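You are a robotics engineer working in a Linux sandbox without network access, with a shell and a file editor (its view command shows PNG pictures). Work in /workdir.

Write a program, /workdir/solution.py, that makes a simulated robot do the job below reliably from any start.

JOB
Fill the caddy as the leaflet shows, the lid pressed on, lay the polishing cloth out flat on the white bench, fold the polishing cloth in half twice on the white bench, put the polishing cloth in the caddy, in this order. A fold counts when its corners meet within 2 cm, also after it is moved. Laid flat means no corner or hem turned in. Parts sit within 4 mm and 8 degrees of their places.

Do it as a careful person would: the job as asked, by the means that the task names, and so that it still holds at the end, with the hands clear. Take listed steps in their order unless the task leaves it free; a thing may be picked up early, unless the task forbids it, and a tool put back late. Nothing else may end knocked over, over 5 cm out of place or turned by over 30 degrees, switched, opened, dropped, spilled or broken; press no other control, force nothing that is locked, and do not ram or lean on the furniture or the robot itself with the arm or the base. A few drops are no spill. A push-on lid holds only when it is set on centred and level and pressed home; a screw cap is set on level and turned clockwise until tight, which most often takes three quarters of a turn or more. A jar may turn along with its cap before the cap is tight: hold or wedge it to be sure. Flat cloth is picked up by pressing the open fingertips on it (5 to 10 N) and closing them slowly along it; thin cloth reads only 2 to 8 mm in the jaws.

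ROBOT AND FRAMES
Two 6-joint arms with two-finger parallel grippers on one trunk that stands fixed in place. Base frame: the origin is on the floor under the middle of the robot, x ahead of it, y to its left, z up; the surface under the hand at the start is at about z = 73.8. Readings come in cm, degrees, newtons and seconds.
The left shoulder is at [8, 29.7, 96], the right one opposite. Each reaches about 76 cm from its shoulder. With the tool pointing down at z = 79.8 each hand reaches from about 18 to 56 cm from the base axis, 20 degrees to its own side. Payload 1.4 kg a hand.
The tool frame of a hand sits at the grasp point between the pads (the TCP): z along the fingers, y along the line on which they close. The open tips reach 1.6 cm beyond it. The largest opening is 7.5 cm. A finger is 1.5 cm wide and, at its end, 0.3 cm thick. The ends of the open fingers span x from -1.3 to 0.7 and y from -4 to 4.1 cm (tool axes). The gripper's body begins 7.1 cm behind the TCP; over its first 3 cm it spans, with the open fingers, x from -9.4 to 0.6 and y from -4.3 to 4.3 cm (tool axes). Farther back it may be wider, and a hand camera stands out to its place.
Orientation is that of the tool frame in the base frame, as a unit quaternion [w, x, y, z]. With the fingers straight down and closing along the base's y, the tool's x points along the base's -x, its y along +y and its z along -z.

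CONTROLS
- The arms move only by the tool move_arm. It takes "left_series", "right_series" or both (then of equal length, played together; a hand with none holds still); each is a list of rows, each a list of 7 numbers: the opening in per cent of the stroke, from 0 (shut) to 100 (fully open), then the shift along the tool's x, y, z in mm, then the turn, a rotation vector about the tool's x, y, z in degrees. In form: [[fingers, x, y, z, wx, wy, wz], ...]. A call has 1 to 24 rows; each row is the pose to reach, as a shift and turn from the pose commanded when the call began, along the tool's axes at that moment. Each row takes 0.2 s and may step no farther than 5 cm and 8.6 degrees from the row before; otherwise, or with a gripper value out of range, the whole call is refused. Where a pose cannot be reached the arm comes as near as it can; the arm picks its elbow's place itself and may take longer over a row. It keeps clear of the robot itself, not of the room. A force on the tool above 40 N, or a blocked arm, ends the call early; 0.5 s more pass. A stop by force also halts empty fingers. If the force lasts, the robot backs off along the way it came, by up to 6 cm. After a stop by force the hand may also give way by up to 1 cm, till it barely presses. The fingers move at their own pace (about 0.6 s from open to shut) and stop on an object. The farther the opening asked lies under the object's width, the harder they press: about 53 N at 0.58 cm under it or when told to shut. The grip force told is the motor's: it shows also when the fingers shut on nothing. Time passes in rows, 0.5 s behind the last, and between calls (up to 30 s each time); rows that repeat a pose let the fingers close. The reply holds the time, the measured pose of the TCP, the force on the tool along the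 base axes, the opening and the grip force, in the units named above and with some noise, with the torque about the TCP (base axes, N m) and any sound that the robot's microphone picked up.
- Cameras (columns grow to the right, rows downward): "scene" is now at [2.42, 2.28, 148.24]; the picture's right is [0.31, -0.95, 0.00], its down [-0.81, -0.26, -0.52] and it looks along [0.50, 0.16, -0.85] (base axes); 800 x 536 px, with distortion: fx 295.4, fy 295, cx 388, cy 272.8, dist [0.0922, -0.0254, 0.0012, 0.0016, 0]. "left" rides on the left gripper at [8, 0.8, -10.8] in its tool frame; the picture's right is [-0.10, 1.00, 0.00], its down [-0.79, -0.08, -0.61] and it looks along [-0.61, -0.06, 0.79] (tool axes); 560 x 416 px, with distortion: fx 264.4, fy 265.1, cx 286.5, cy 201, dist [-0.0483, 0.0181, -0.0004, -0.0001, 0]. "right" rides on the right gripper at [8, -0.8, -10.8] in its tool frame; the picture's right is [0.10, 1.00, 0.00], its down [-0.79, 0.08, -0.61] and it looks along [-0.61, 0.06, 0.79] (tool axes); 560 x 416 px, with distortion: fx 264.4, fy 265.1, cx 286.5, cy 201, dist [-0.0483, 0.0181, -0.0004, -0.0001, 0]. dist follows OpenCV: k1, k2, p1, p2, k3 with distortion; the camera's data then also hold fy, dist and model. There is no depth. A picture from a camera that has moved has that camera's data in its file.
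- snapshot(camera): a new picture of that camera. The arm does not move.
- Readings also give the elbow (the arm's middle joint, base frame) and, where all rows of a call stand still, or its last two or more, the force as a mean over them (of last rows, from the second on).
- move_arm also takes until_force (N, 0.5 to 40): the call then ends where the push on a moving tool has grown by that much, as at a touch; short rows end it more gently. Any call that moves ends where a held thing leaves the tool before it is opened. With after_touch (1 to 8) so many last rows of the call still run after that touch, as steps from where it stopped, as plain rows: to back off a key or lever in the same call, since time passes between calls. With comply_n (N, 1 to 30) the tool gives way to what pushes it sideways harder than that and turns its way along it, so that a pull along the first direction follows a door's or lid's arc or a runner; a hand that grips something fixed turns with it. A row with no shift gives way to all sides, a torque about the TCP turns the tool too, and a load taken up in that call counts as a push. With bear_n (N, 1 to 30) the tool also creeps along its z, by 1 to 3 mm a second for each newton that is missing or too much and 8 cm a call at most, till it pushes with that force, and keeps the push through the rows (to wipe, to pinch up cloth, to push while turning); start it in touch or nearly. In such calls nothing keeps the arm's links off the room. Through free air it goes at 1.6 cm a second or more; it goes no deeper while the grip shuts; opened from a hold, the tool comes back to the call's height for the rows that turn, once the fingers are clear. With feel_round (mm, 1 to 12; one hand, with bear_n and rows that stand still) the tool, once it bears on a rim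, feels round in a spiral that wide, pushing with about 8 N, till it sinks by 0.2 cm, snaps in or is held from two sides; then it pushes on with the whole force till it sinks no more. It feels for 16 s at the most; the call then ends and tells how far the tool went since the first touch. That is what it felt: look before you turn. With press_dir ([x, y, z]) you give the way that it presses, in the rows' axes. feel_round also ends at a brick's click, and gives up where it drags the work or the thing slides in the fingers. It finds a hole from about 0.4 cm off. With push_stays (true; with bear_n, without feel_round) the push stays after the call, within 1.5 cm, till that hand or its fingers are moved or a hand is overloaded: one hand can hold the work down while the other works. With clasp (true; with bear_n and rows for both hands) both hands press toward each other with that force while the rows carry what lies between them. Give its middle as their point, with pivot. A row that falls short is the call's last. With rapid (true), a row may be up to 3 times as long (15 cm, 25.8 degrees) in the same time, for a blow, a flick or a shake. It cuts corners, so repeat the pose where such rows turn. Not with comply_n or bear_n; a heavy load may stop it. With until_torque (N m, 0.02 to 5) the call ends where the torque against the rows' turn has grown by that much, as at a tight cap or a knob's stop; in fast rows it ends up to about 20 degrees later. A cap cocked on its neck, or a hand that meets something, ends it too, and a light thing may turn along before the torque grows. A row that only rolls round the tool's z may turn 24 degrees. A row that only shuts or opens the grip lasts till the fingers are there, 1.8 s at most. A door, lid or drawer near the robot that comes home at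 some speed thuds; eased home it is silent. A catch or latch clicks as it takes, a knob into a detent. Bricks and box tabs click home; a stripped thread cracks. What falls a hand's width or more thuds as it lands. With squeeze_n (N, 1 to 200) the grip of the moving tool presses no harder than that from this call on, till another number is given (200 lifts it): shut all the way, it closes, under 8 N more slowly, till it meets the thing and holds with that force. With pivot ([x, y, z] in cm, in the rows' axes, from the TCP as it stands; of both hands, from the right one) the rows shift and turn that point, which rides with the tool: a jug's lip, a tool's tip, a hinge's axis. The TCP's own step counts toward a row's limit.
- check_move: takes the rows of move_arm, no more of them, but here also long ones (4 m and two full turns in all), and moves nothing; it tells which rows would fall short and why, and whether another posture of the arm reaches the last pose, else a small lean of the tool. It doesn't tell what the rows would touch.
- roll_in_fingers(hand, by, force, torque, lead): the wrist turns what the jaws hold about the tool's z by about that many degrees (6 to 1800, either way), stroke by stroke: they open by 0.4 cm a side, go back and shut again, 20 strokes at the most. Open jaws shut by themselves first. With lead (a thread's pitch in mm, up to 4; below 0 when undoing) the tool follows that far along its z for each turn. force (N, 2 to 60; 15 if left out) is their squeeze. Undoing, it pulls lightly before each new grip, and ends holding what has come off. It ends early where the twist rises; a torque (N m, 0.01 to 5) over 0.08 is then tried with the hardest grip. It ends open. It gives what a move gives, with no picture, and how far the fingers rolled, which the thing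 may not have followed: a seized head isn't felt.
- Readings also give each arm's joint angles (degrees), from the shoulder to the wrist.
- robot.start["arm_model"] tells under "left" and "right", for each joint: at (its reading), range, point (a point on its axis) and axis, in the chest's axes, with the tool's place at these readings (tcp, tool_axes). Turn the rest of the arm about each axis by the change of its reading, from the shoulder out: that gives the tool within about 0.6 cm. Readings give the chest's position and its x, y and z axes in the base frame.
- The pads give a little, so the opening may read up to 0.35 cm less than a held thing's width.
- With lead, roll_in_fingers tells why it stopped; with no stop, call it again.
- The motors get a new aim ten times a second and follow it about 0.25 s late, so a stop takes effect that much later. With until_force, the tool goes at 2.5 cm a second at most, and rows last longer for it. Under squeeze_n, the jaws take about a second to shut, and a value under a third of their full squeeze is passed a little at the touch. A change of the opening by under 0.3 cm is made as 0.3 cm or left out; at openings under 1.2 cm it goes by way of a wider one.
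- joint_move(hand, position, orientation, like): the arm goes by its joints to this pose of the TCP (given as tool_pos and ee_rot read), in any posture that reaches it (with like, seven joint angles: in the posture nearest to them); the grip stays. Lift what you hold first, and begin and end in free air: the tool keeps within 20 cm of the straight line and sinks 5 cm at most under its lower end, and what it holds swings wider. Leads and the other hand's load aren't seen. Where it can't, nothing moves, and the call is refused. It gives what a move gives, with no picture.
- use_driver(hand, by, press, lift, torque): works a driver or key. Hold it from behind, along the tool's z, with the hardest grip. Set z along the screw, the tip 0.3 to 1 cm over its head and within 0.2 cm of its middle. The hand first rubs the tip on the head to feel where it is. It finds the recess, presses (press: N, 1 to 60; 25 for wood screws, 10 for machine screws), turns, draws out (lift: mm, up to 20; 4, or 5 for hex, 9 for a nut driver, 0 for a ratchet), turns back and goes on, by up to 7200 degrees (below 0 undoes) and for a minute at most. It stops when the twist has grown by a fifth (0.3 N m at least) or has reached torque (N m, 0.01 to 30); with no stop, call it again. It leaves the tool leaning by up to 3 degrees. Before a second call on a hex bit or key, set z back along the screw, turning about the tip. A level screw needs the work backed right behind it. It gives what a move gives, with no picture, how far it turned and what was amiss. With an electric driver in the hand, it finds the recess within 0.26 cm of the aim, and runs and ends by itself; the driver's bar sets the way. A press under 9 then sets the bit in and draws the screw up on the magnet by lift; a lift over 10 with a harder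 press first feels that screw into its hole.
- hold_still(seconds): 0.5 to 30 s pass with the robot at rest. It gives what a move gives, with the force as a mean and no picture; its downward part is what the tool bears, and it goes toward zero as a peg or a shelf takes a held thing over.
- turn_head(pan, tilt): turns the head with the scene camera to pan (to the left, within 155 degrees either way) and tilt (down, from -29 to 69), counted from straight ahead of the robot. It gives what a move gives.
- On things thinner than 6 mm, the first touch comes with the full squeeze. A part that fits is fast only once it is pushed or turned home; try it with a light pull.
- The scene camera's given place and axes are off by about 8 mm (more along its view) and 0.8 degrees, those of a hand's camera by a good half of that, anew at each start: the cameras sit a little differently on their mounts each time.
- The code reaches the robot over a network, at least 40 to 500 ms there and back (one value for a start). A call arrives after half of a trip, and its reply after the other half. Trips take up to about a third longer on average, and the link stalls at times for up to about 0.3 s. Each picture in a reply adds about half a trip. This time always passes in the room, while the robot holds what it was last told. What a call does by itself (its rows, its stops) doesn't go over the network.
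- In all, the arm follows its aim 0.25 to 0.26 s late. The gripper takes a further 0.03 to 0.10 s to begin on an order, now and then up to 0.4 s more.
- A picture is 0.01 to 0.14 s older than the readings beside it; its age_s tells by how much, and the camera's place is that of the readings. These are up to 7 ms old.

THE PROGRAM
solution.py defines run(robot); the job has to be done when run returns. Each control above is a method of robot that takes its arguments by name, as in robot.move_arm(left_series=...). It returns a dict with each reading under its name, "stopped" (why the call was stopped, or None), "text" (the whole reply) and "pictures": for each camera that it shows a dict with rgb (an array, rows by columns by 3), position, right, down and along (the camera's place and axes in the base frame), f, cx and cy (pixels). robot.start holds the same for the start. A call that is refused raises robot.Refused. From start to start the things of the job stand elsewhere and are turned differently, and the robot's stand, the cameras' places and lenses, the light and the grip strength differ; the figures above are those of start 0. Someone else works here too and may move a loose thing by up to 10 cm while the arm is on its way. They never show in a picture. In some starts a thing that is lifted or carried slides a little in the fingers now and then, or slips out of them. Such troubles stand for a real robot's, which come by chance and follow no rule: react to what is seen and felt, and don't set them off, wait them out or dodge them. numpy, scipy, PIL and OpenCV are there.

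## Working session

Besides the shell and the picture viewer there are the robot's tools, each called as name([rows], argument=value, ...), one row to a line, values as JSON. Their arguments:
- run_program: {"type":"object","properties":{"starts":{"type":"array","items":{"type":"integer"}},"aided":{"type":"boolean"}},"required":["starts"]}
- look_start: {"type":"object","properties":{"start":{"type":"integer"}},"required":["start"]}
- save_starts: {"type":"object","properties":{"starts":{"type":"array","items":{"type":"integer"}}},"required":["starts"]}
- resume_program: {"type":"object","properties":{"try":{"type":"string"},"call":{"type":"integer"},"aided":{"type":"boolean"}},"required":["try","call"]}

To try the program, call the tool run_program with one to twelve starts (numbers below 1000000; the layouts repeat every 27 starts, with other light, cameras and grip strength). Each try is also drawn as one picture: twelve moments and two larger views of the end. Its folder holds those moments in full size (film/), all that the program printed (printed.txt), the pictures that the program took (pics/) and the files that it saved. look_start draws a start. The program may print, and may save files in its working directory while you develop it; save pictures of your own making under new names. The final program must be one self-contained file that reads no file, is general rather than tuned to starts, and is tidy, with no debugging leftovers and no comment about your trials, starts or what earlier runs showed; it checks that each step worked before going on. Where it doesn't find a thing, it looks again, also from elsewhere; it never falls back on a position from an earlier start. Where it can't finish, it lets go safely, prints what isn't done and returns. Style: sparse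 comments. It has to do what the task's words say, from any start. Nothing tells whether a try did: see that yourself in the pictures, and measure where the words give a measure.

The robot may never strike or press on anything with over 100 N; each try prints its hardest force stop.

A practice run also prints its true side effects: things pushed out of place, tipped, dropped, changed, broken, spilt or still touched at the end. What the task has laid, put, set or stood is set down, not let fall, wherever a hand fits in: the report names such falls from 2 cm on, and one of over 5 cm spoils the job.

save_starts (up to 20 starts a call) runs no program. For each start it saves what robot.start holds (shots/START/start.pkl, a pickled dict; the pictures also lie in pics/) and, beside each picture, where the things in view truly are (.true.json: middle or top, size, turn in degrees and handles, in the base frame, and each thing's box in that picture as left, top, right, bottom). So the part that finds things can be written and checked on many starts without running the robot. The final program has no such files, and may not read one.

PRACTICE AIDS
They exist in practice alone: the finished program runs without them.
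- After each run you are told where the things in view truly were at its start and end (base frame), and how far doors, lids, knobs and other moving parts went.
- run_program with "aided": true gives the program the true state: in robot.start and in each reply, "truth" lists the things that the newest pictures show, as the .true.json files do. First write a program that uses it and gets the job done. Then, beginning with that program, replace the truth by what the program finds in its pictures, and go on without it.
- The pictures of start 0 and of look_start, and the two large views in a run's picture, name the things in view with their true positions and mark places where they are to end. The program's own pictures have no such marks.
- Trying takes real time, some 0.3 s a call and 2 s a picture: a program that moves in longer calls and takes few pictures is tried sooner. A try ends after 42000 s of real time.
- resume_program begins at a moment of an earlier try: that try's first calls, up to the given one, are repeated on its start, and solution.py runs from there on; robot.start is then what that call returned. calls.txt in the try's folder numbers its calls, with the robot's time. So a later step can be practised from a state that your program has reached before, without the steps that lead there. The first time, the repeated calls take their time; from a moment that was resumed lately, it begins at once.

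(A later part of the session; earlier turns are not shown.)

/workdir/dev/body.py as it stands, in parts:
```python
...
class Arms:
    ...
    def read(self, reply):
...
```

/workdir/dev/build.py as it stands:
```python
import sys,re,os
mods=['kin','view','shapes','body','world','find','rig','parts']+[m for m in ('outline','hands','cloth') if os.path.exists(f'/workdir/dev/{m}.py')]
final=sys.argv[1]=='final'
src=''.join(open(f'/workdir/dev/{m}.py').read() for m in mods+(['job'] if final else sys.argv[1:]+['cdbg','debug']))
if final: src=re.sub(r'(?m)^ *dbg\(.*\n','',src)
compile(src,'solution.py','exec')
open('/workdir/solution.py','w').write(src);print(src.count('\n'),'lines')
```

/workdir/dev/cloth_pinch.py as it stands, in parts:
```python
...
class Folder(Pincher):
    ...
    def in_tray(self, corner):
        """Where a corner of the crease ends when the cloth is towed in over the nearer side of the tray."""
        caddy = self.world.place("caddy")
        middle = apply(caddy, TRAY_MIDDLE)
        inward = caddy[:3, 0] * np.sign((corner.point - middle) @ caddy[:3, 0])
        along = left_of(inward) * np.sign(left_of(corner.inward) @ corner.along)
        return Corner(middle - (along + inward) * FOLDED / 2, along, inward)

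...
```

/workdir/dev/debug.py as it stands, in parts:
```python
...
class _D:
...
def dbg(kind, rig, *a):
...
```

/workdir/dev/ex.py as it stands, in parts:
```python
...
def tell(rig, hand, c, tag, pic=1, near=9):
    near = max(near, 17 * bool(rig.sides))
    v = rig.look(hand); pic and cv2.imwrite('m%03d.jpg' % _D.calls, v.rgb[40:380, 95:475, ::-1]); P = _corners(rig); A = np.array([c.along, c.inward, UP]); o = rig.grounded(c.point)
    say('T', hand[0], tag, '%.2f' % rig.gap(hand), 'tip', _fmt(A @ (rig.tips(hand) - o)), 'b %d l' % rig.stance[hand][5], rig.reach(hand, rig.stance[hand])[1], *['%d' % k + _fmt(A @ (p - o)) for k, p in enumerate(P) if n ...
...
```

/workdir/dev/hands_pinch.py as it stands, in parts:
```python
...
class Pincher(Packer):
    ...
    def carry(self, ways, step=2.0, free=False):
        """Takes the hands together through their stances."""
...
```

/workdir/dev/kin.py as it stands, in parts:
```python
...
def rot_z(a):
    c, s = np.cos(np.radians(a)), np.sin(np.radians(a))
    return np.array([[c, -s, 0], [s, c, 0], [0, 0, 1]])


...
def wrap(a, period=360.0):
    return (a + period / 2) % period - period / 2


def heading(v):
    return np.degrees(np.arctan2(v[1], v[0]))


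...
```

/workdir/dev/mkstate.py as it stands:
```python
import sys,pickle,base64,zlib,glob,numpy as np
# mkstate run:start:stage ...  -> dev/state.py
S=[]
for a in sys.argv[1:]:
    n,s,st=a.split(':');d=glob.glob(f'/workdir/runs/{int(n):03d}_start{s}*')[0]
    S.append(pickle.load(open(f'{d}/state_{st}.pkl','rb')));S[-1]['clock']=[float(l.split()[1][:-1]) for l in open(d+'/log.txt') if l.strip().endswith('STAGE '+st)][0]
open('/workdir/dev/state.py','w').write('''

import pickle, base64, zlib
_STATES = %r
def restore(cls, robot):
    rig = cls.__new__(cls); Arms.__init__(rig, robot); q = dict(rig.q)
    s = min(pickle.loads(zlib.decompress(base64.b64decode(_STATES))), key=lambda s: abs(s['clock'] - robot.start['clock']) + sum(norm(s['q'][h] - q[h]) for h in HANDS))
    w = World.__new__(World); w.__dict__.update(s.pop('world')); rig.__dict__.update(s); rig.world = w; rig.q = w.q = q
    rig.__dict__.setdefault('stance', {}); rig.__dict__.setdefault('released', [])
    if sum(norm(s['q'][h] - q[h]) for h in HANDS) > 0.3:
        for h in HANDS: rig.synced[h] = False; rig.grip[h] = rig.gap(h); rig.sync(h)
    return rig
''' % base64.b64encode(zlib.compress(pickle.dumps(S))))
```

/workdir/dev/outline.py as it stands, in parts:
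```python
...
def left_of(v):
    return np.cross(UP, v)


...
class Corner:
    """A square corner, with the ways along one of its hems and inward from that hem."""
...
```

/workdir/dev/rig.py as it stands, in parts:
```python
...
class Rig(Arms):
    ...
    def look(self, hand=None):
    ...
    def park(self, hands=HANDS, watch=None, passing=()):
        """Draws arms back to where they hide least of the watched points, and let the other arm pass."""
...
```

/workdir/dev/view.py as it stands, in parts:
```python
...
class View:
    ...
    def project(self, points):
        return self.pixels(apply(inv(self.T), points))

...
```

View /workdir/v/a.png

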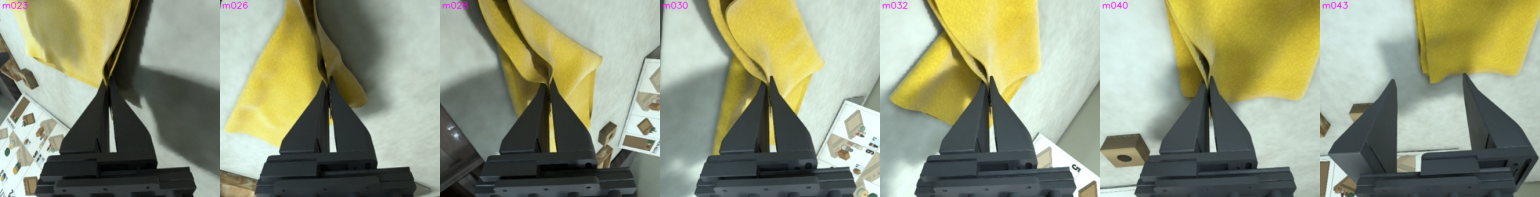

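```bash
cd /workdir/dev && python mkstate.py 70:62:s237 70:57:s293 102:62:s53 104:62:s39 112:62:s45 && cat > e39.py <<'EOF'

def run(robot):
    rig = restore(Folder, robot); Y = rig.site[:3, 1]; h = 'right'; A = 9.3
    c, m, az = take1(rig, h, -Y, -rig.sides[0], A, 2.6, 0, 45, 12.5)
    rig.park(['left'])
    sg = np.sign(left_of(c.along) @ c.inward)
    p = rig.in_tray(c); a2 = az + wrap(heading(p.along) - heading(c.along))
    def at(k, az, back, z, share): return ST(Corner(k.at(A - back * .707, 2.8 + back * .707), *(np.array([k.along, k.inward]) @ rot_z(45 * sg * share).T)), az + 45 * sg * share, 0, 0, z, 40 * share, 30 * (1 - share))
    rig.carry({h: [at(c, az, 2, 9, .5), at(c, az, 6, 18, 1), at(c, az, 6, 24, 1)]}, 1.2, free=True); tell(rig, h, c, 'hang', 1, 40)
    rig.carry({h: [at(p, a2, 17, 24, 1)]}, 1.2, free=True); rig.read(rig.robot.hold_still(seconds=2))
    for x in ((18, 17.5, 1), (11, 14, 1), (4, 8, .5)):
        rig.carry({h: [at(p, a2, *x)]}, 1.0, free=True); tell(rig, h, p, 'lay', 1, 40); v = rig.look(); u = v.project(p.at(7, 7)).astype(int); cv2.imwrite('m%03d.jpg' % _D.calls, cv2.resize(v.rgb[u[1] - 68:u[1] + 68, u[0] - 76:u[0] + 76, ::-1], (380, 340)))
    finish(rig, {h: p}, {h: a2}, A, 2.8, 3.2, 0, 30, None, [(0, 0, 1)] * 4, False)
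    rig.park(); dbg('end', rig)
EOF
python build.py state ex e39
```

```text
2985 lines
```

resume_program(try="104_start62", call=329, aided=true)

```text
start 62: the program ran to its end; ended at 649 s after 49 calls; force stops 0; side effects: none; picture: runs/113_start62/film.png
truly, at the start (base frame, cm): caddy middle [43.3, -35.8, 74.8], turned 95.0 degrees; beeswax tin middle [40.4, -9.2, 75.5], turned -154.0 degrees; round wax brush middle [62.6, -11.0, 78.8], turned -18.0 degrees; small oil flask middle [43.5, -20.6, 77.4], turned 171.0 degrees; cork block middle [62.1, 7.3, 75.7], turned 7.0 degrees; tin lid middle [54.2, 1.4, 73.8], turned 74.0 degrees; polishing cloth middle [45.7, 29.8, 75.3], its own corners [[49.3, 26.7, 73.4], [53.8, 34.4, 76.4], [46.0, 34.9, 74.5], [32.7, 26.7, 73.4]], 24% lying open; white bench top [60.1, -1.3, 73.3], turned -88.0 degrees; caddy top [47.2, -35.4, 73.9], turned 95.0 degrees; brush stand middle [53.6, -14.5, 74.5], turned -88.0 degrees
truly, at the end (base frame, cm): caddy middle [43.3, -35.8, 74.8], turned 95.0 degrees; beeswax tin middle [33.1, -43.9, 76.1], turned 151.0 degrees; round wax brush middle [32.6, -38.7, 79.4], turned -82.0 degrees; small oil flask middle [32.3, -34.3, 78.0], turned -144.0 degrees; cork block middle [31.7, -28.9, 76.3], turned -84.0 degrees; tin lid middle [33.1, -43.9, 78.0], turned 10.0 degrees; polishing cloth middle [46.7, -37.5, 74.7], its own corners [[54.1, -42.6, 76.7], [53.1, -43.2, 77.2], [52.7, -41.8, 74.4], [53.2, -43.5, 74.8]], 24% lying open; white bench top [60.1, -1.3, 73.3], turned -88.0 degrees; caddy top [47.2, -35.4, 73.9], turned 95.0 degrees
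G25 MEET [1.3 1.8] all 3.2 xy 1.8 real 360s
```

```bash
cd /workdir/dev && ./ll 180 5 0.62 | grep -v ' lay '
```

```text
3 570s CLOTH 2 area 0.25 flaw 0.32 [-0.3  0.   0.2 -0.1] 0.50 0.30 open 0.26 [1.4 1.6 0.3 1. ] MEET [1.1 1.4] all 1.7 xy 1.6
10 584s T r before 5.04 tip [9.1 -1.1 5.9] b 10 l 0 0[13.3 0.2 1.3] 1[12.3 -0.3 1.6] 2[12.8 -0.2 0.3] 3[13.5 0.7 1.0] 
19 603s T sweep 15 0.44
23 607s T r lift 0.44 tip [9.4 4.3 1.7] b 45 l 0 0[13.4 1.8 3.7] 1[12.4 1.5 3.8] 2[12.2 4.1 1.2] 3[11.5 2.0 1.0] 
26 615s T r hang 0.42 tip [4.9 6.8 23.3] b 0 l 0 0[5.4 8.1 28.3] 1[5.0 7.1 28.0] 2[6.6 8.5 25.1] 3[8.7 6.9 24.5] 
44 640s T r down 0.42 tip [9.2 2.8 3.0] b 18 l 0 0[13.2 2.0 5.8] 1[12.2 1.7 6.0] 2[12.0 2.7 2.6] 3[11.6 0.2 1.7] 
47 644s T r off 6.52 tip [9.3 0.8 8.6] b 18 l 5 0[13.6 -0.3 3.4] 1[12.5 -0.8 3.9] 2[12.2 0.6 1.1] 3[12.6 -1.1 1.5] MEET [1.3 1.8] all 3.2 xy 1.8
49 648s END MEET [1.3 1.8] all 3.2 xy 1.8
```

View /workdir/v/a.png

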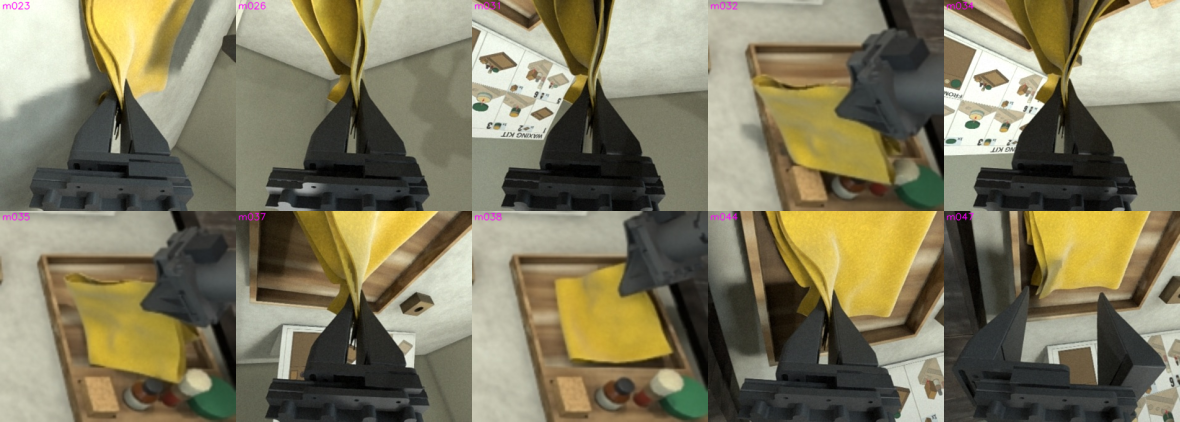

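```bash
cd /workdir/dev && wc -l *.py | sort -n | tail -70 | awk '{printf "%s:%s  ", $2, $1}'; echo; cat hands.py
```

```text
t13.py:22  t22.py:22  x3.py:22  c4.py:23  cal3b.py:23  t11.py:23  t20.py:23  t21.py:23  t30.py:23  x5.py:23  cal2.py:24  c5.py:25  e1.py:25  e22.py:25  t8.py:25  c3.py:26  job.py:26  t4.py:27  t2.py:28  t31.py:28  t6.py:28  e36.py:29  e21.py:30  t18.py:30  e25.py:31  e20.py:33  t10.py:33  cal3.py:35  lib.py:35  t17.py:37  e26.py:38  e2.py:39  e5.py:39  e28.py:42  e29.py:42  cal1.py:44  e30.py:44  e27.py:46  t1.py:48  cal4.py:51  e7.py:54  e9.py:55  view.py:64  e8.py:67  cdbg.py:68  debug.py:69  e4.py:74  ex.py:75  e6.py:83  arm0.py:94  x0.py:145  kin.py:161  hands_mid.py:174  find.py:175  outline.py:179  body.py:181  world.py:182  hands_c.py:216  hands.py:245  hands_pinch.py:245  rig.py:254  shapes.py:256  cloth_old.py:418  parts.py:482  cloth_mid.py:524  cloth_b.py:529  cloth_c.py:530  cloth.py:568  cloth_pinch.py:568  total:8815  


# ---------------------------------------------------------------- pinching and carrying cloth

PINCH_TILTS = (0, 12, -12, 24, 35, -24, 46, -35)
LEAST_GAP = 0.07
LAYER = 0.1
MARGIN = 1.1
BANK = 50
UNCURL = 80
SCOOP = 57
MOUTH = 4.5
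FARTHEST = 80


def lowest_tip(R):
    """From the TCP to where the shut fingers would touch the bench."""
    tips = FINGER_OUTLINE[2:5] * [1, 0, 1] @ R.T
    weight = np.exp((tips[:, 2].min() - tips[:, 2]) / 0.25)
    return np.r_[(weight @ tips / weight.sum())[:2], tips[:, 2].min()]


def stance_at(point, azimuth, tilt=0.0, bank=0.0):
    return np.r_[point, azimuth, tilt, bank]


def moved(stance, shift):
    return np.r_[stance[:3] + shift, stance[3:]]


def banked(stance, bank):
    return np.r_[stance[:5], bank]


def gone_along(stance, corner, found):
    """The stance, gone along with a corner to where that was found."""
    offset = stance[:3] - corner.point
    point = found.at(offset @ corner.along, offset @ corner.inward)
    return np.r_[point[:2], stance[2], stance[3] + wrap(heading(found.inward) - heading(corner.inward)), stance[4:]]


def drawn_back(stance):
    """From where the hand's camera has the spot in view."""
    return moved(stance, (UP - toward(stance[3]) * np.tan(np.radians(max(stance[4], 0)))) * 5.5)


def withdrawn(stance, outward):
    return moved(stance, outward * 3.8 + UP * 2.0) * [1, 1, 1, 1, 1, 0.7]


class Pincher(Packer):
    """Works with stances: the fingertips' place, then the tool's azimuth, tilt and bank."""

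    def reach(self, hand, stance):
        """Joint readings for a stance, and how far the fingers have to lean outward to get there."""
        ahead = heading(stance[:3] - arm_root(hand))
        axes = rot_z(np.clip(stance[3] - ahead, -118, 118)) @ rot_x(stance[5]) @ tool_axes(0, stance[4])

        def leaning(lean):
            R = rot_z(ahead) @ rot_y(-lean) @ axes
            T = pose(R, stance[:3] - lowest_tip(R))
            q = self.solve(hand, T, False)
            slack = np.minimum(q - JOINT_MIN - [0, 0, 12, 0, 0, 0], JOINT_MAX - q)[1:5].min()
            return q, 0.0 if slack > 2.5 else 0.01 + norm((self.world.tool(hand, q) - T)[:3, 3])

        misses = {}
        for lean in range(0, 100, 8):
            q, misses[lean] = leaning(lean)
            if not misses[lean]:
                for less in (4, 2, 1) if lean else ():
                    nearer, miss = leaning(lean - less)
                    q, lean = (q, lean) if miss else (nearer, lean - less)
                return q, lean
        lean = min(misses, key=misses.get)
        return leaning(lean)[0], lean if misses[lean] < 0.1 else np.inf

    def tips(self, hand):
        tool = self.tool(hand)
        return tool[:3, 3] + lowest_tip(tool[:3, :3])

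    def strain(self, hand, way, pinching):
        """How awkward it is for one arm to pass through these stances, and its joint readings on the way."""
        qs, cost, inward = [], 0.0, np.sign(way[-1, 5]) * left_of(toward(way[-1, 3]))
        for stance in [*way, withdrawn(way[-1], -inward)]:
            q, lean = self.reach(hand, stance)
            low = stance[2] < self.world.level + 2.5
            twisted = max(abs(stance[3] - heading(stance[:3] - arm_root(hand))), abs(q[5]) + 2, 100) - 100
            if np.isinf(lean) or (low and twisted > 17) or (pinching and not qs and lean > 3):
                return np.inf, None
            qs.append(q)
            cost += (lean / (35 if low else 200)) ** 2 + (twisted / (25 if low else 60)) ** 2
        if way[-1, 5]:
            fingers = fk(hand, qs[-2])[:3, 2]
            cost += 8 * max(0, 1 - np.degrees(np.arctan2(fingers @ inward, -fingers[2])) / BANK) ** 1.5
        room = self.room(hand, qs, 1.5 if way[-1, 5] else 4.0, skip=[OTHER[hand], "cloth"]).min()
        return cost + 6 * max(0, 1 - room) if room > 0.2 else np.inf, qs

    def nearest_roll(self, hand, way):
        """The way, with the hand turned half round if that eases the wrist."""
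        way = np.array(way)
        roll = np.mean([stance[3] - heading(stance[:3] - arm_root(hand)) for stance in way[[0, -1]]])
        turns = round(roll / 180)
        return (way - [0, 0, 0, 180 * turns, 0, 0]) * [1, 1, 1, 1, 1, (-1) ** turns]

    def choose(self, ways, leeway, pinching=True, flip=0.0):
        """Turns each hand within the leeway, and tilts it, so that its way can be gone. Gives (cost, ways)."""
        found = {}
        for hand, way in ways.items():
            way, found[hand] = np.array(way), []
            if norm((way[:, :3] - arm_root(hand)) * LEVEL).max() > FARTHEST:
                return np.inf, None
            roll = way[0, 3] - heading(way[0, :3] - arm_root(hand))
            trials = [(2 * (off / leeway) ** 2 + ((tilt - way[0, 4]) / 45) ** 2 + flip * turn / 180, off, turn, tilt, bank)
                      for off in np.linspace(-leeway, leeway, 9 if leeway > 30 else 5) for turn in (0, 180)[:1 + pinching]
                      for tilt in PINCH_TILTS for bank in (BANK, 40, 30, 15)[:4 if way[-1, 5] else 1]]
            for cost, off, turn, tilt, bank in sorted(trials, key=lambda trial: trial[0] - trial[-1] / 10):
                azimuths = way[:, 3] + (wrap(roll + off + turn) - roll if pinching else off)
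                banks = np.r_[way[0, 5], np.clip(way[1:, 5], -bank, bank)] * (-1 if turn else 1)
                trial = np.c_[way[:, :3], azimuths, [tilt] * len(way), banks]
                strain, qs = self.strain(hand, trial, pinching)
                if strain < np.inf:
                    found[hand].append((cost + strain, {hand: trial}, [arm_balls(hand, q) for q in qs]))
                if len(found[hand]) >= 16 * len(ways):
                    break
            if not found[hand]:
                return np.inf, None
        if len(ways) == 1:
            return min(found[hand], key=lambda option: option[0])[:2]
        best = (np.inf, None)
        for a, b in sorted(itertools.product(*found.values()), key=lambda pair: pair[0][0] + pair[1][0]):
            if a[0] + b[0] < best[0]:
                between = min(map(apart, a[2], b[2]))
                cost = a[0] + b[0] + 0.4 * max(0, 4 - between) ** 2
                if between > 1.8 and cost < best[0]:
                    best = (cost, {**a[1], **b[1]})
        return best

    def carry(self, ways, step=2.0, free=False):
        """Takes the hands together through their stances."""
        rows = {hand: [] for hand in ways}
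        for goals in zip(*ways.values()):
            changes = np.array([goal - self.stance[hand] for hand, goal in zip(ways, goals)])
            count = int(max(norm(changes[:, :3]).max() / step, np.abs(changes[:, 3:]).max() / 6)) + 1
            for hand, goal in zip(ways, goals):
                between = np.linspace(self.stance[hand], goal, count + 1)[1:]
                rows[hand] += [(self.reach(hand, stance)[0], self.grip[hand]) for stance in between]
                self.stance[hand] = goal
        for _ in range(3):
            why = self.follow(rows, free)
            if not why or "left the tool" not in why:
                break
            done = np.argmin(sum(norm(np.array([q for q, _ in rows[hand]]) - self.q[hand]) for hand in ways))
            rows = {hand: series[done:] for hand, series in rows.items()}
        return why

    def hover(self, hand, stance, opening):
        self.stance[hand] = drawn_back(stance)
        if self.travel(hand, self.reach(hand, self.stance[hand])[0], opening):
            raise Slip(f"the {hand} hand didn't get to the cloth")

    def touch(self, hand, stance, force):
        """Sets the fingertips down and presses on."""
        self.carry({hand: [moved(stance, UP * 3), moved(stance, UP * 1.4)]}, 1.2, free=True)
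        dbg("touch", self, hand, self.tips(hand) - self.stance[hand][:3])
        if norm((self.tips(hand) - stance[:3]) * LEVEL) > 0.2:
            self.carry({hand: [moved(stance, UP * 1.1)]}, free=True)
        self.carry({hand: [stance]}, 0.5)
        for _ in range(3):
            q = self.reach(hand, stance)[0]
            self.play({hand: [(self.pushing(hand, q, -UP * force), self.grip[hand])] * 2})
            sunk = stance[2] - self.tips(hand)[2]
            if sunk < 0.2:
                break
            stance = moved(stance, -UP * sunk)
        dbg("touch", self, hand, self.tips(hand) - self.stance[hand][:3])

    def bear(self, rows, force, **options):
        """Presses on through each hand's rows of (stance, opening)."""
        return self.play({hand: [(self.pushing(hand, self.reach(hand, stance)[0], -UP * force), gap) for stance, gap in series]
                          for hand, series in rows.items()}, **options)

    def level_jaws(self, stances, force):
        """Rocks the open jaws to feel at which bank both fingertips bear."""
        heights = []
        for rock in (-5, 5):
            self.bear({hand: [(banked(stance, stance[5] + rock), self.grip[hand])] for hand, stance in stances.items()}, force)
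            heights.append({hand: self.tips(hand)[2] for hand in stances})
        dbg("level", self, {hand: 50 * (heights[0][hand] - heights[1][hand]) / self.grip[hand] for hand in stances})
        return {hand: banked(stance, stance[5] + np.clip(50 * (heights[0][hand] - heights[1][hand]) / self.grip[hand], -4, 4))
                for hand, stance in stances.items()}

    def pinch(self, stances, inward, grip):
        """The outer finger pushes the cloth's edge up, while the inner one pins any layers; then the jaws shut in the air."""
        def closing(stance, gap):
            rise = np.degrees(LAYER * grip.layers * (1 / gap - 1 / opening)) * left_of(toward(stance[3])) @ inward
            return banked(moved(stance, inward * (opening - gap) / 2), stance[5] + rise) if grip.layers > 1 else stance

        opening = grip.bite + MARGIN
        for hand, stance in stances.items():
            self.touch(hand, stance, grip.force)
        if grip.layers > 1:
            stances = self.level_jaws(stances, grip.force)
        for gap in np.linspace(opening, grip.half, 5)[1:]:
            for _ in range(3):
                if not self.bear({hand: [(closing(stance, gap), gap)] * 2 for hand, stance in stances.items()}, grip.force, squeeze_n=8):
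                    break
        dbg("half", self, stances)
        stances = {hand: closing(stance, grip.half) for hand, stance in stances.items()}
        self.stance.update(stances)
        self.carry({hand: [moved(stance, (UP + inward * 0.75) * grip.lift)] for hand, stance in stances.items()}, 1.0)
        self.play({hand: [(self.order[hand], 0.0)] * 2 for hand in stances})
        self.carry({hand: [moved(stance, UP * 2 + inward * 1.5)] for hand, stance in stances.items()}, 1.0)
        dbg("pinch", self, stances)

    def scoop(self, hand, stance, inward):
        """Slides the lower finger under a rounded crease and shuts the jaws on its faces."""
        def opened(gap, down):
            slope = np.radians(abs(stance[5]))
            return moved(stance, (inward * np.cos(slope) + UP * np.sin(slope)) * gap / 2 - (UP + inward) * down)

        outside = moved(opened(MOUTH, 0.9), -inward * 3.5)
        self.touch(hand, outside, 3)
        self.bear({hand: [(between, MOUTH) for between in np.linspace(outside, opened(MOUTH, 0.9), 10)]}, 2)
        for gap, down in ((3, 0.8), (2, 0.6), (1, 0.3), (0, 0)):
            self.follow({hand: [(self.reach(hand, opened(gap, down))[0], gap)] * 2}, False, squeeze_n=8)
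        self.jaws(hand, 0.0)
        self.stance[hand] = stance

    def uncurl(self, hands, inward):
        """Lets the hanging cloth's weight undo the bend that the pinch has put in its hem."""
        self.carry({hand: [banked(self.stance[hand], UNCURL * np.sign(left_of(toward(self.stance[hand][3])) @ inward)), self.stance[hand]]
                    for hand in hands})

    def has_cloth(self, hand):
        return self.grip[hand] == 0 and self.gap(hand) > LEAST_GAP

    def let_go(self, hands, outward):
        """Opens the jaws wide and draws them off the cloth's edge."""
        self.play({hand: [(self.order[hand], 4.0)] * 2 for hand in hands})
        ends = {hand: withdrawn(self.stance[hand], outward) for hand in hands}
        self.carry({hand: [end, np.r_[moved(end, UP * 5 - outward * 2)[:5], 0]] for hand, end in ends.items()}, 1.0)

    def make_way(self, ways):
        for hand, way in ways.items() if len(ways) == 1 else []:
            self.park([OTHER[hand]], passing=[self.reach(hand, stance)[0] for stance in way])
```

```bash
cd /workdir/dev && cat ex.py e33.py e38.py e39.py
```

```text
def opened(stance, gap):
    b = np.radians(stance[5])
    return moved(stance, left_of(toward(stance[3])) * np.sign(b) * np.cos(b) * gap / 2 + UP * abs(np.sin(b)) * (gap / 2 + 0.3))
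def ST(c, az, a, i, z, tilt, bank):
    az = az + wrap(heading(c.along) - az, 180)
    return stance_at(np.r_[c.at(a, i)[:2], LV + z], az, tilt, bank * np.sign(left_of(toward(az)) @ c.inward))
def tell(rig, hand, c, tag, pic=1, near=9):
    near = max(near, 17 * bool(rig.sides))
    v = rig.look(hand); pic and cv2.imwrite('m%03d.jpg' % _D.calls, v.rgb[40:380, 95:475, ::-1]); P = _corners(rig); A = np.array([c.along, c.inward, UP]); o = rig.grounded(c.point)
    say('T', hand[0], tag, '%.2f' % rig.gap(hand), 'tip', _fmt(A @ (rig.tips(hand) - o)), 'b %d l' % rig.stance[hand][5], rig.reach(hand, rig.stance[hand])[1], *['%d' % k + _fmt(A @ (p - o)) for k, p in enumerate(P) if norm((p - c.point) * LEVEL) < near], _meet(P) if tag == 'off' else '')
def sweep(rig, hand, c, az, a0, a1, bite, tilt, b0=25, b1=32, gap=4.5, least=0.1, t1=None):
    t0 = a1
    for b0 in (15, 20, 12, 25):
        a1 = t0
        s = opened(ST(c, az, a0, -0.6, 0, tilt, b0), 7); rig.grip[hand] = 7; rig.touch(hand, s, 2); z = rig.tips(hand)[2] - s[2]
        rig.carry({hand: [opened(ST(c, az, a0 + (a1 - a0) * k, i, z + up, tilt, b), 7) for k, i, up, b in ((.15, -.6, -.3, b0), (.5, .4, -.3, b0), (.8, bite - .6, -.2, b1 - 8), (1, bite, .3, b1))]}, 0.5)
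        if t1: a1 = t1; rig.carry({hand: [opened(ST(c, az, a1, bite, z + .2, tilt, b1), 7)]}, .7)
        rig.follow({hand: [(rig.reach(hand, opened(ST(c, az, a1, bite + .3 * up, z + up, tilt, b1), g))[0], g) for g, up in np.linspace((7, .3), (1, .9), 13)]}, False)
        rig.stance[hand] = opened(ST(c, az, a1, bite + .3, z + 1, tilt, b1), 0)
        rig.follow({hand: [(rig.reach(hand, rig.stance[hand])[0], 0)] * 3}, False, squeeze_n=8); rig.jaws(hand, 0)
        say('T sweep', b0, rig.gap(hand))
        if rig.gap(hand) > least: return
        rig.let_go([hand], -c.inward)
    raise KeyError('miss')
def fit_bank(rig, hand, s, sign):
    for b in np.arange(s[5] * sign, -50, -4):
        if not rig.reach(hand, banked(s, b * sign))[1]: break
    return banked(s, b * sign)
def take2(rig, tilt=12, aside=2.8):
    global LV; LV = rig.world.level
    o = rig.see_cloth(); X, Y = rig.site[:3, 0], rig.site[:3, 1]
    C = {h: max(o.hem(-X), key=lambda c: c.point @ Y * SIDE[h]) for h in HANDS}; M = {h: max(o.hem(X), key=lambda c: c.point @ Y * SIDE[h]) for h in HANDS}
    AZ = {h: heading(X) + wrap(heading(C[h].along) - heading(X)) for h in HANDS}
    for h in HANDS: rig.hover(h, ST(C[h], AZ[h], -1, 0, 0, tilt, 0), 4.5)
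    for h in HANDS:
        C[h] = rig.close_look(h, C[h].point).corner(C[h]) or C[h]
        sweep(rig, h, C[h], AZ[h], aside + (9 if h == 'left' else 6), aside, 1.7, tilt)
    rig.carry({h: [ST(C[h], AZ[h], aside, 2.5, 3, tilt, 32)] for h in HANDS}, 1)
    for h in HANDS: rig.sync(h); tell(rig, h, C[h], 'lift')
    return C, M, AZ
def finish(rig, M, AZ, aside, short, low, tilt, bank, width=None, arc=ARC, see=True):
    def at(h, back, z, share):
        return fit_bank(rig, h, ST(M[h], AZ[h], aside[h] if isinstance(aside, dict) else aside, short + back, low + z, tilt, bank * share), np.sign(left_of(toward(AZ[h])) @ M[h].inward))
    for k, part in enumerate((arc[:-3], arc[-3:-2], arc[-2:-1], arc[-1:])):
        for h in M if k and see else []:
            o = rig.close_look(h, M[h].point); f = o.corner(M[h], width) or M[h]; dbg('corner', rig, o, M[h], f); M[h] = f
        rig.carry({h: [at(h, *x) for x in part] for h in M}, 1.2, free=True)
    rig.carry({h: [rig.stance[h]] for h in M}, free=True)
    for h in M: tell(rig, h, M[h], 'down')
    rig.play({h: [(rig.order[h], 6.5)] * 3 for h in M})
    pass
    rig.carry({h: [moved(rig.stance[h], -M[h].inward * 2 + UP * 2), moved(rig.stance[h], -M[h].inward * 2 + UP * 6)] for h in M}, 1)
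    for h in M: tell(rig, h, M[h], 'off')
def take1(rig, h, hem, end, aside, bite, tilt=0, b1=40, pin=False):
    global LV; LV = rig.world.level
    o = rig.see_cloth(); c, m = (max(o.hem(s), key=lambda c: c.point @ end) for s in (hem, -hem))
    ah = heading(c.point - arm_root(h)); az = ah + wrap(heading(c.along) - ah, 180)
    rig.make_way({h: [ST(x, az, aside, 0, 0, tilt, 0) for x in (c, m)]})
    rig.hover(h, ST(c, az, aside, -1, 0, tilt, 10), 5)
    if pin:
        g = OTHER[h]; p = rig.grounded(c.at(7.2, pin)) + UP * .3; s = stance_at(p, heading(p - arm_root(g)), 20); rig.hover(g, s, 7.0); rig.touch(g, s, 4)
    c = rig.close_look(h, c.point).corner(c, FOLDED) or c; tell(rig, h, c, 'before', 0)
    sweep(rig, h, c, az, 11.5, 3.2, bite, tilt, 25, b1, 5, (0, .24, .42)[len(rig.sides)], aside > 5 and aside)
    if pin: rig.carry({g: [moved(s, UP * 6 + c.inward * 3)]})
    rig.carry({h: [ST(c, az, aside, bite + .8, 3, tilt, b1)]}, 1); rig.sync(h); tell(rig, h, c, 'lift')
    return c, m, az
def turn(rig, spots, mid, goal, angle, gap=4.0):
    W = {h: [stance_at(rig.grounded(mid + (goal - mid) * k + rot_z(angle * k) @ (p - mid)), az + angle * k) for k in np.linspace(0, 1, 36)] for h, (p, az) in spots.items()}
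    for h in W: rig.hover(h, W[h][0], gap)
    for h in W: rig.touch(h, W[h][0], 4)
    rig.bear({h: [(s, gap) for s in W[h]] for h in W}, 4)
    for h in W: rig.stance[h] = W[h][-1]
    rig.carry({h: [drawn_back(W[h][-1])] for h in W})
    rig.sides[:] = [rot_z(angle) @ s for s in rig.sides]

def run(robot):
    rig = restore(Folder, robot)
    C, M, AZ = take2(rig)
    edge = min(_DL(rig, c.point)[0] for c in C.values()); tow = min(edge + 12, 16); say('T edge', edge, tow)
    rig.carry({h: [ST(C[h], AZ[h], 2.8, 2, 8, 12, 30), ST(C[h], AZ[h], 2.8, 1.7 + 11 - tow, 16, 12, 15)] for h in HANDS}, 1.5, free=True)
    M = {h: Corner(m.point - C[h].inward * tow, m.along, m.inward) for h, m in M.items()}
    for h in HANDS: tell(rig, h, M[h], 'top', 0)
    finish(rig, M, AZ, 2.8, 2.5, 2.2, 12, 0)
    rig.sides.append(-M['left'].inward); rig.see_cloth()

def run(robot):
    rig = restore(Folder, robot); Y = rig.site[:3, 1]; h = 'left'; A = 9.8; W = 14.3
    c, m, az = take1(rig, h, Y, -rig.sides[0], A, 2.0, 0, 42, 17)
    rig.park(['right'])
    sg = np.sign(left_of(c.along) @ c.inward)
    def swing(c, m, deg, z, bank):
        F = m.at(W, 14.3); R = rot_z(sg * deg); k = Corner(F + R @ (m.point - F), R @ m.along, R @ m.inward)
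        return fit_bank(rig, h, ST(k, az + sg * deg, A, 2.8 + .3 * (z - 2.4), z, 0, bank), -sg)
    s0, s1 = rig.stance[h], swing(c, m, 90, 3.5, 40)
    rig.carry({h: [moved((s0 + s1) / 2, UP * 2.5)]}, 1, free=True); tell(rig, h, c, 'half', 1, 14)
    for deg in (90, 60, 30):
        rig.carry({h: [swing(c, m, d, 3.5, 40) for d in (min(90, deg + 15), deg)]}, 1, free=True); tell(rig, h, c, 'sw', 1, 14)
    m = rig.close_look(h, m.point).corner(m, FOLDED) or m
    rig.carry({h: [swing(c, m, d, z, 40) for d, z in ((20, 3.2), (10, 2.8), (0, 2.4))]}, 1, free=True)
    finish(rig, {h: m}, {h: az}, A, 2.8, 2.4, 0, 40, FOLDED, [(0, 0, 1)] * 4, False)
    rig.sides.append(-m.inward); rig.see_cloth()

def run(robot):
    rig = restore(Folder, robot); Y = rig.site[:3, 1]; h = 'right'; A = 9.3
    c, m, az = take1(rig, h, -Y, -rig.sides[0], A, 2.6, 0, 45, 12.5)
    rig.park(['left'])
    sg = np.sign(left_of(c.along) @ c.inward)
    p = rig.in_tray(c); a2 = az + wrap(heading(p.along) - heading(c.along))
    def at(k, az, back, z, share): return ST(Corner(k.at(A - back * .707, 2.8 + back * .707), *(np.array([k.along, k.inward]) @ rot_z(45 * sg * share).T)), az + 45 * sg * share, 0, 0, z, 40 * share, 30 * (1 - share))
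    rig.carry({h: [at(c, az, 2, 9, .5), at(c, az, 6, 18, 1), at(c, az, 6, 24, 1)]}, 1.2, free=True); tell(rig, h, c, 'hang', 1, 40)
    rig.carry({h: [at(p, a2, 17, 24, 1)]}, 1.2, free=True); rig.read(rig.robot.hold_still(seconds=2))
    for x in ((18, 17.5, 1), (11, 14, 1), (4, 8, .5)):
        rig.carry({h: [at(p, a2, *x)]}, 1.0, free=True); tell(rig, h, p, 'lay', 1, 40); v = rig.look(); u = v.project(p.at(7, 7)).astype(int); cv2.imwrite('m%03d.jpg' % _D.calls, cv2.resize(v.rgb[u[1] - 68:u[1] + 68, u[0] - 76:u[0] + 76, ::-1], (380, 340)))
    finish(rig, {h: p}, {h: a2}, A, 2.8, 3.2, 0, 30, None, [(0, 0, 1)] * 4, False)
    rig.park(); dbg('end', rig)
```

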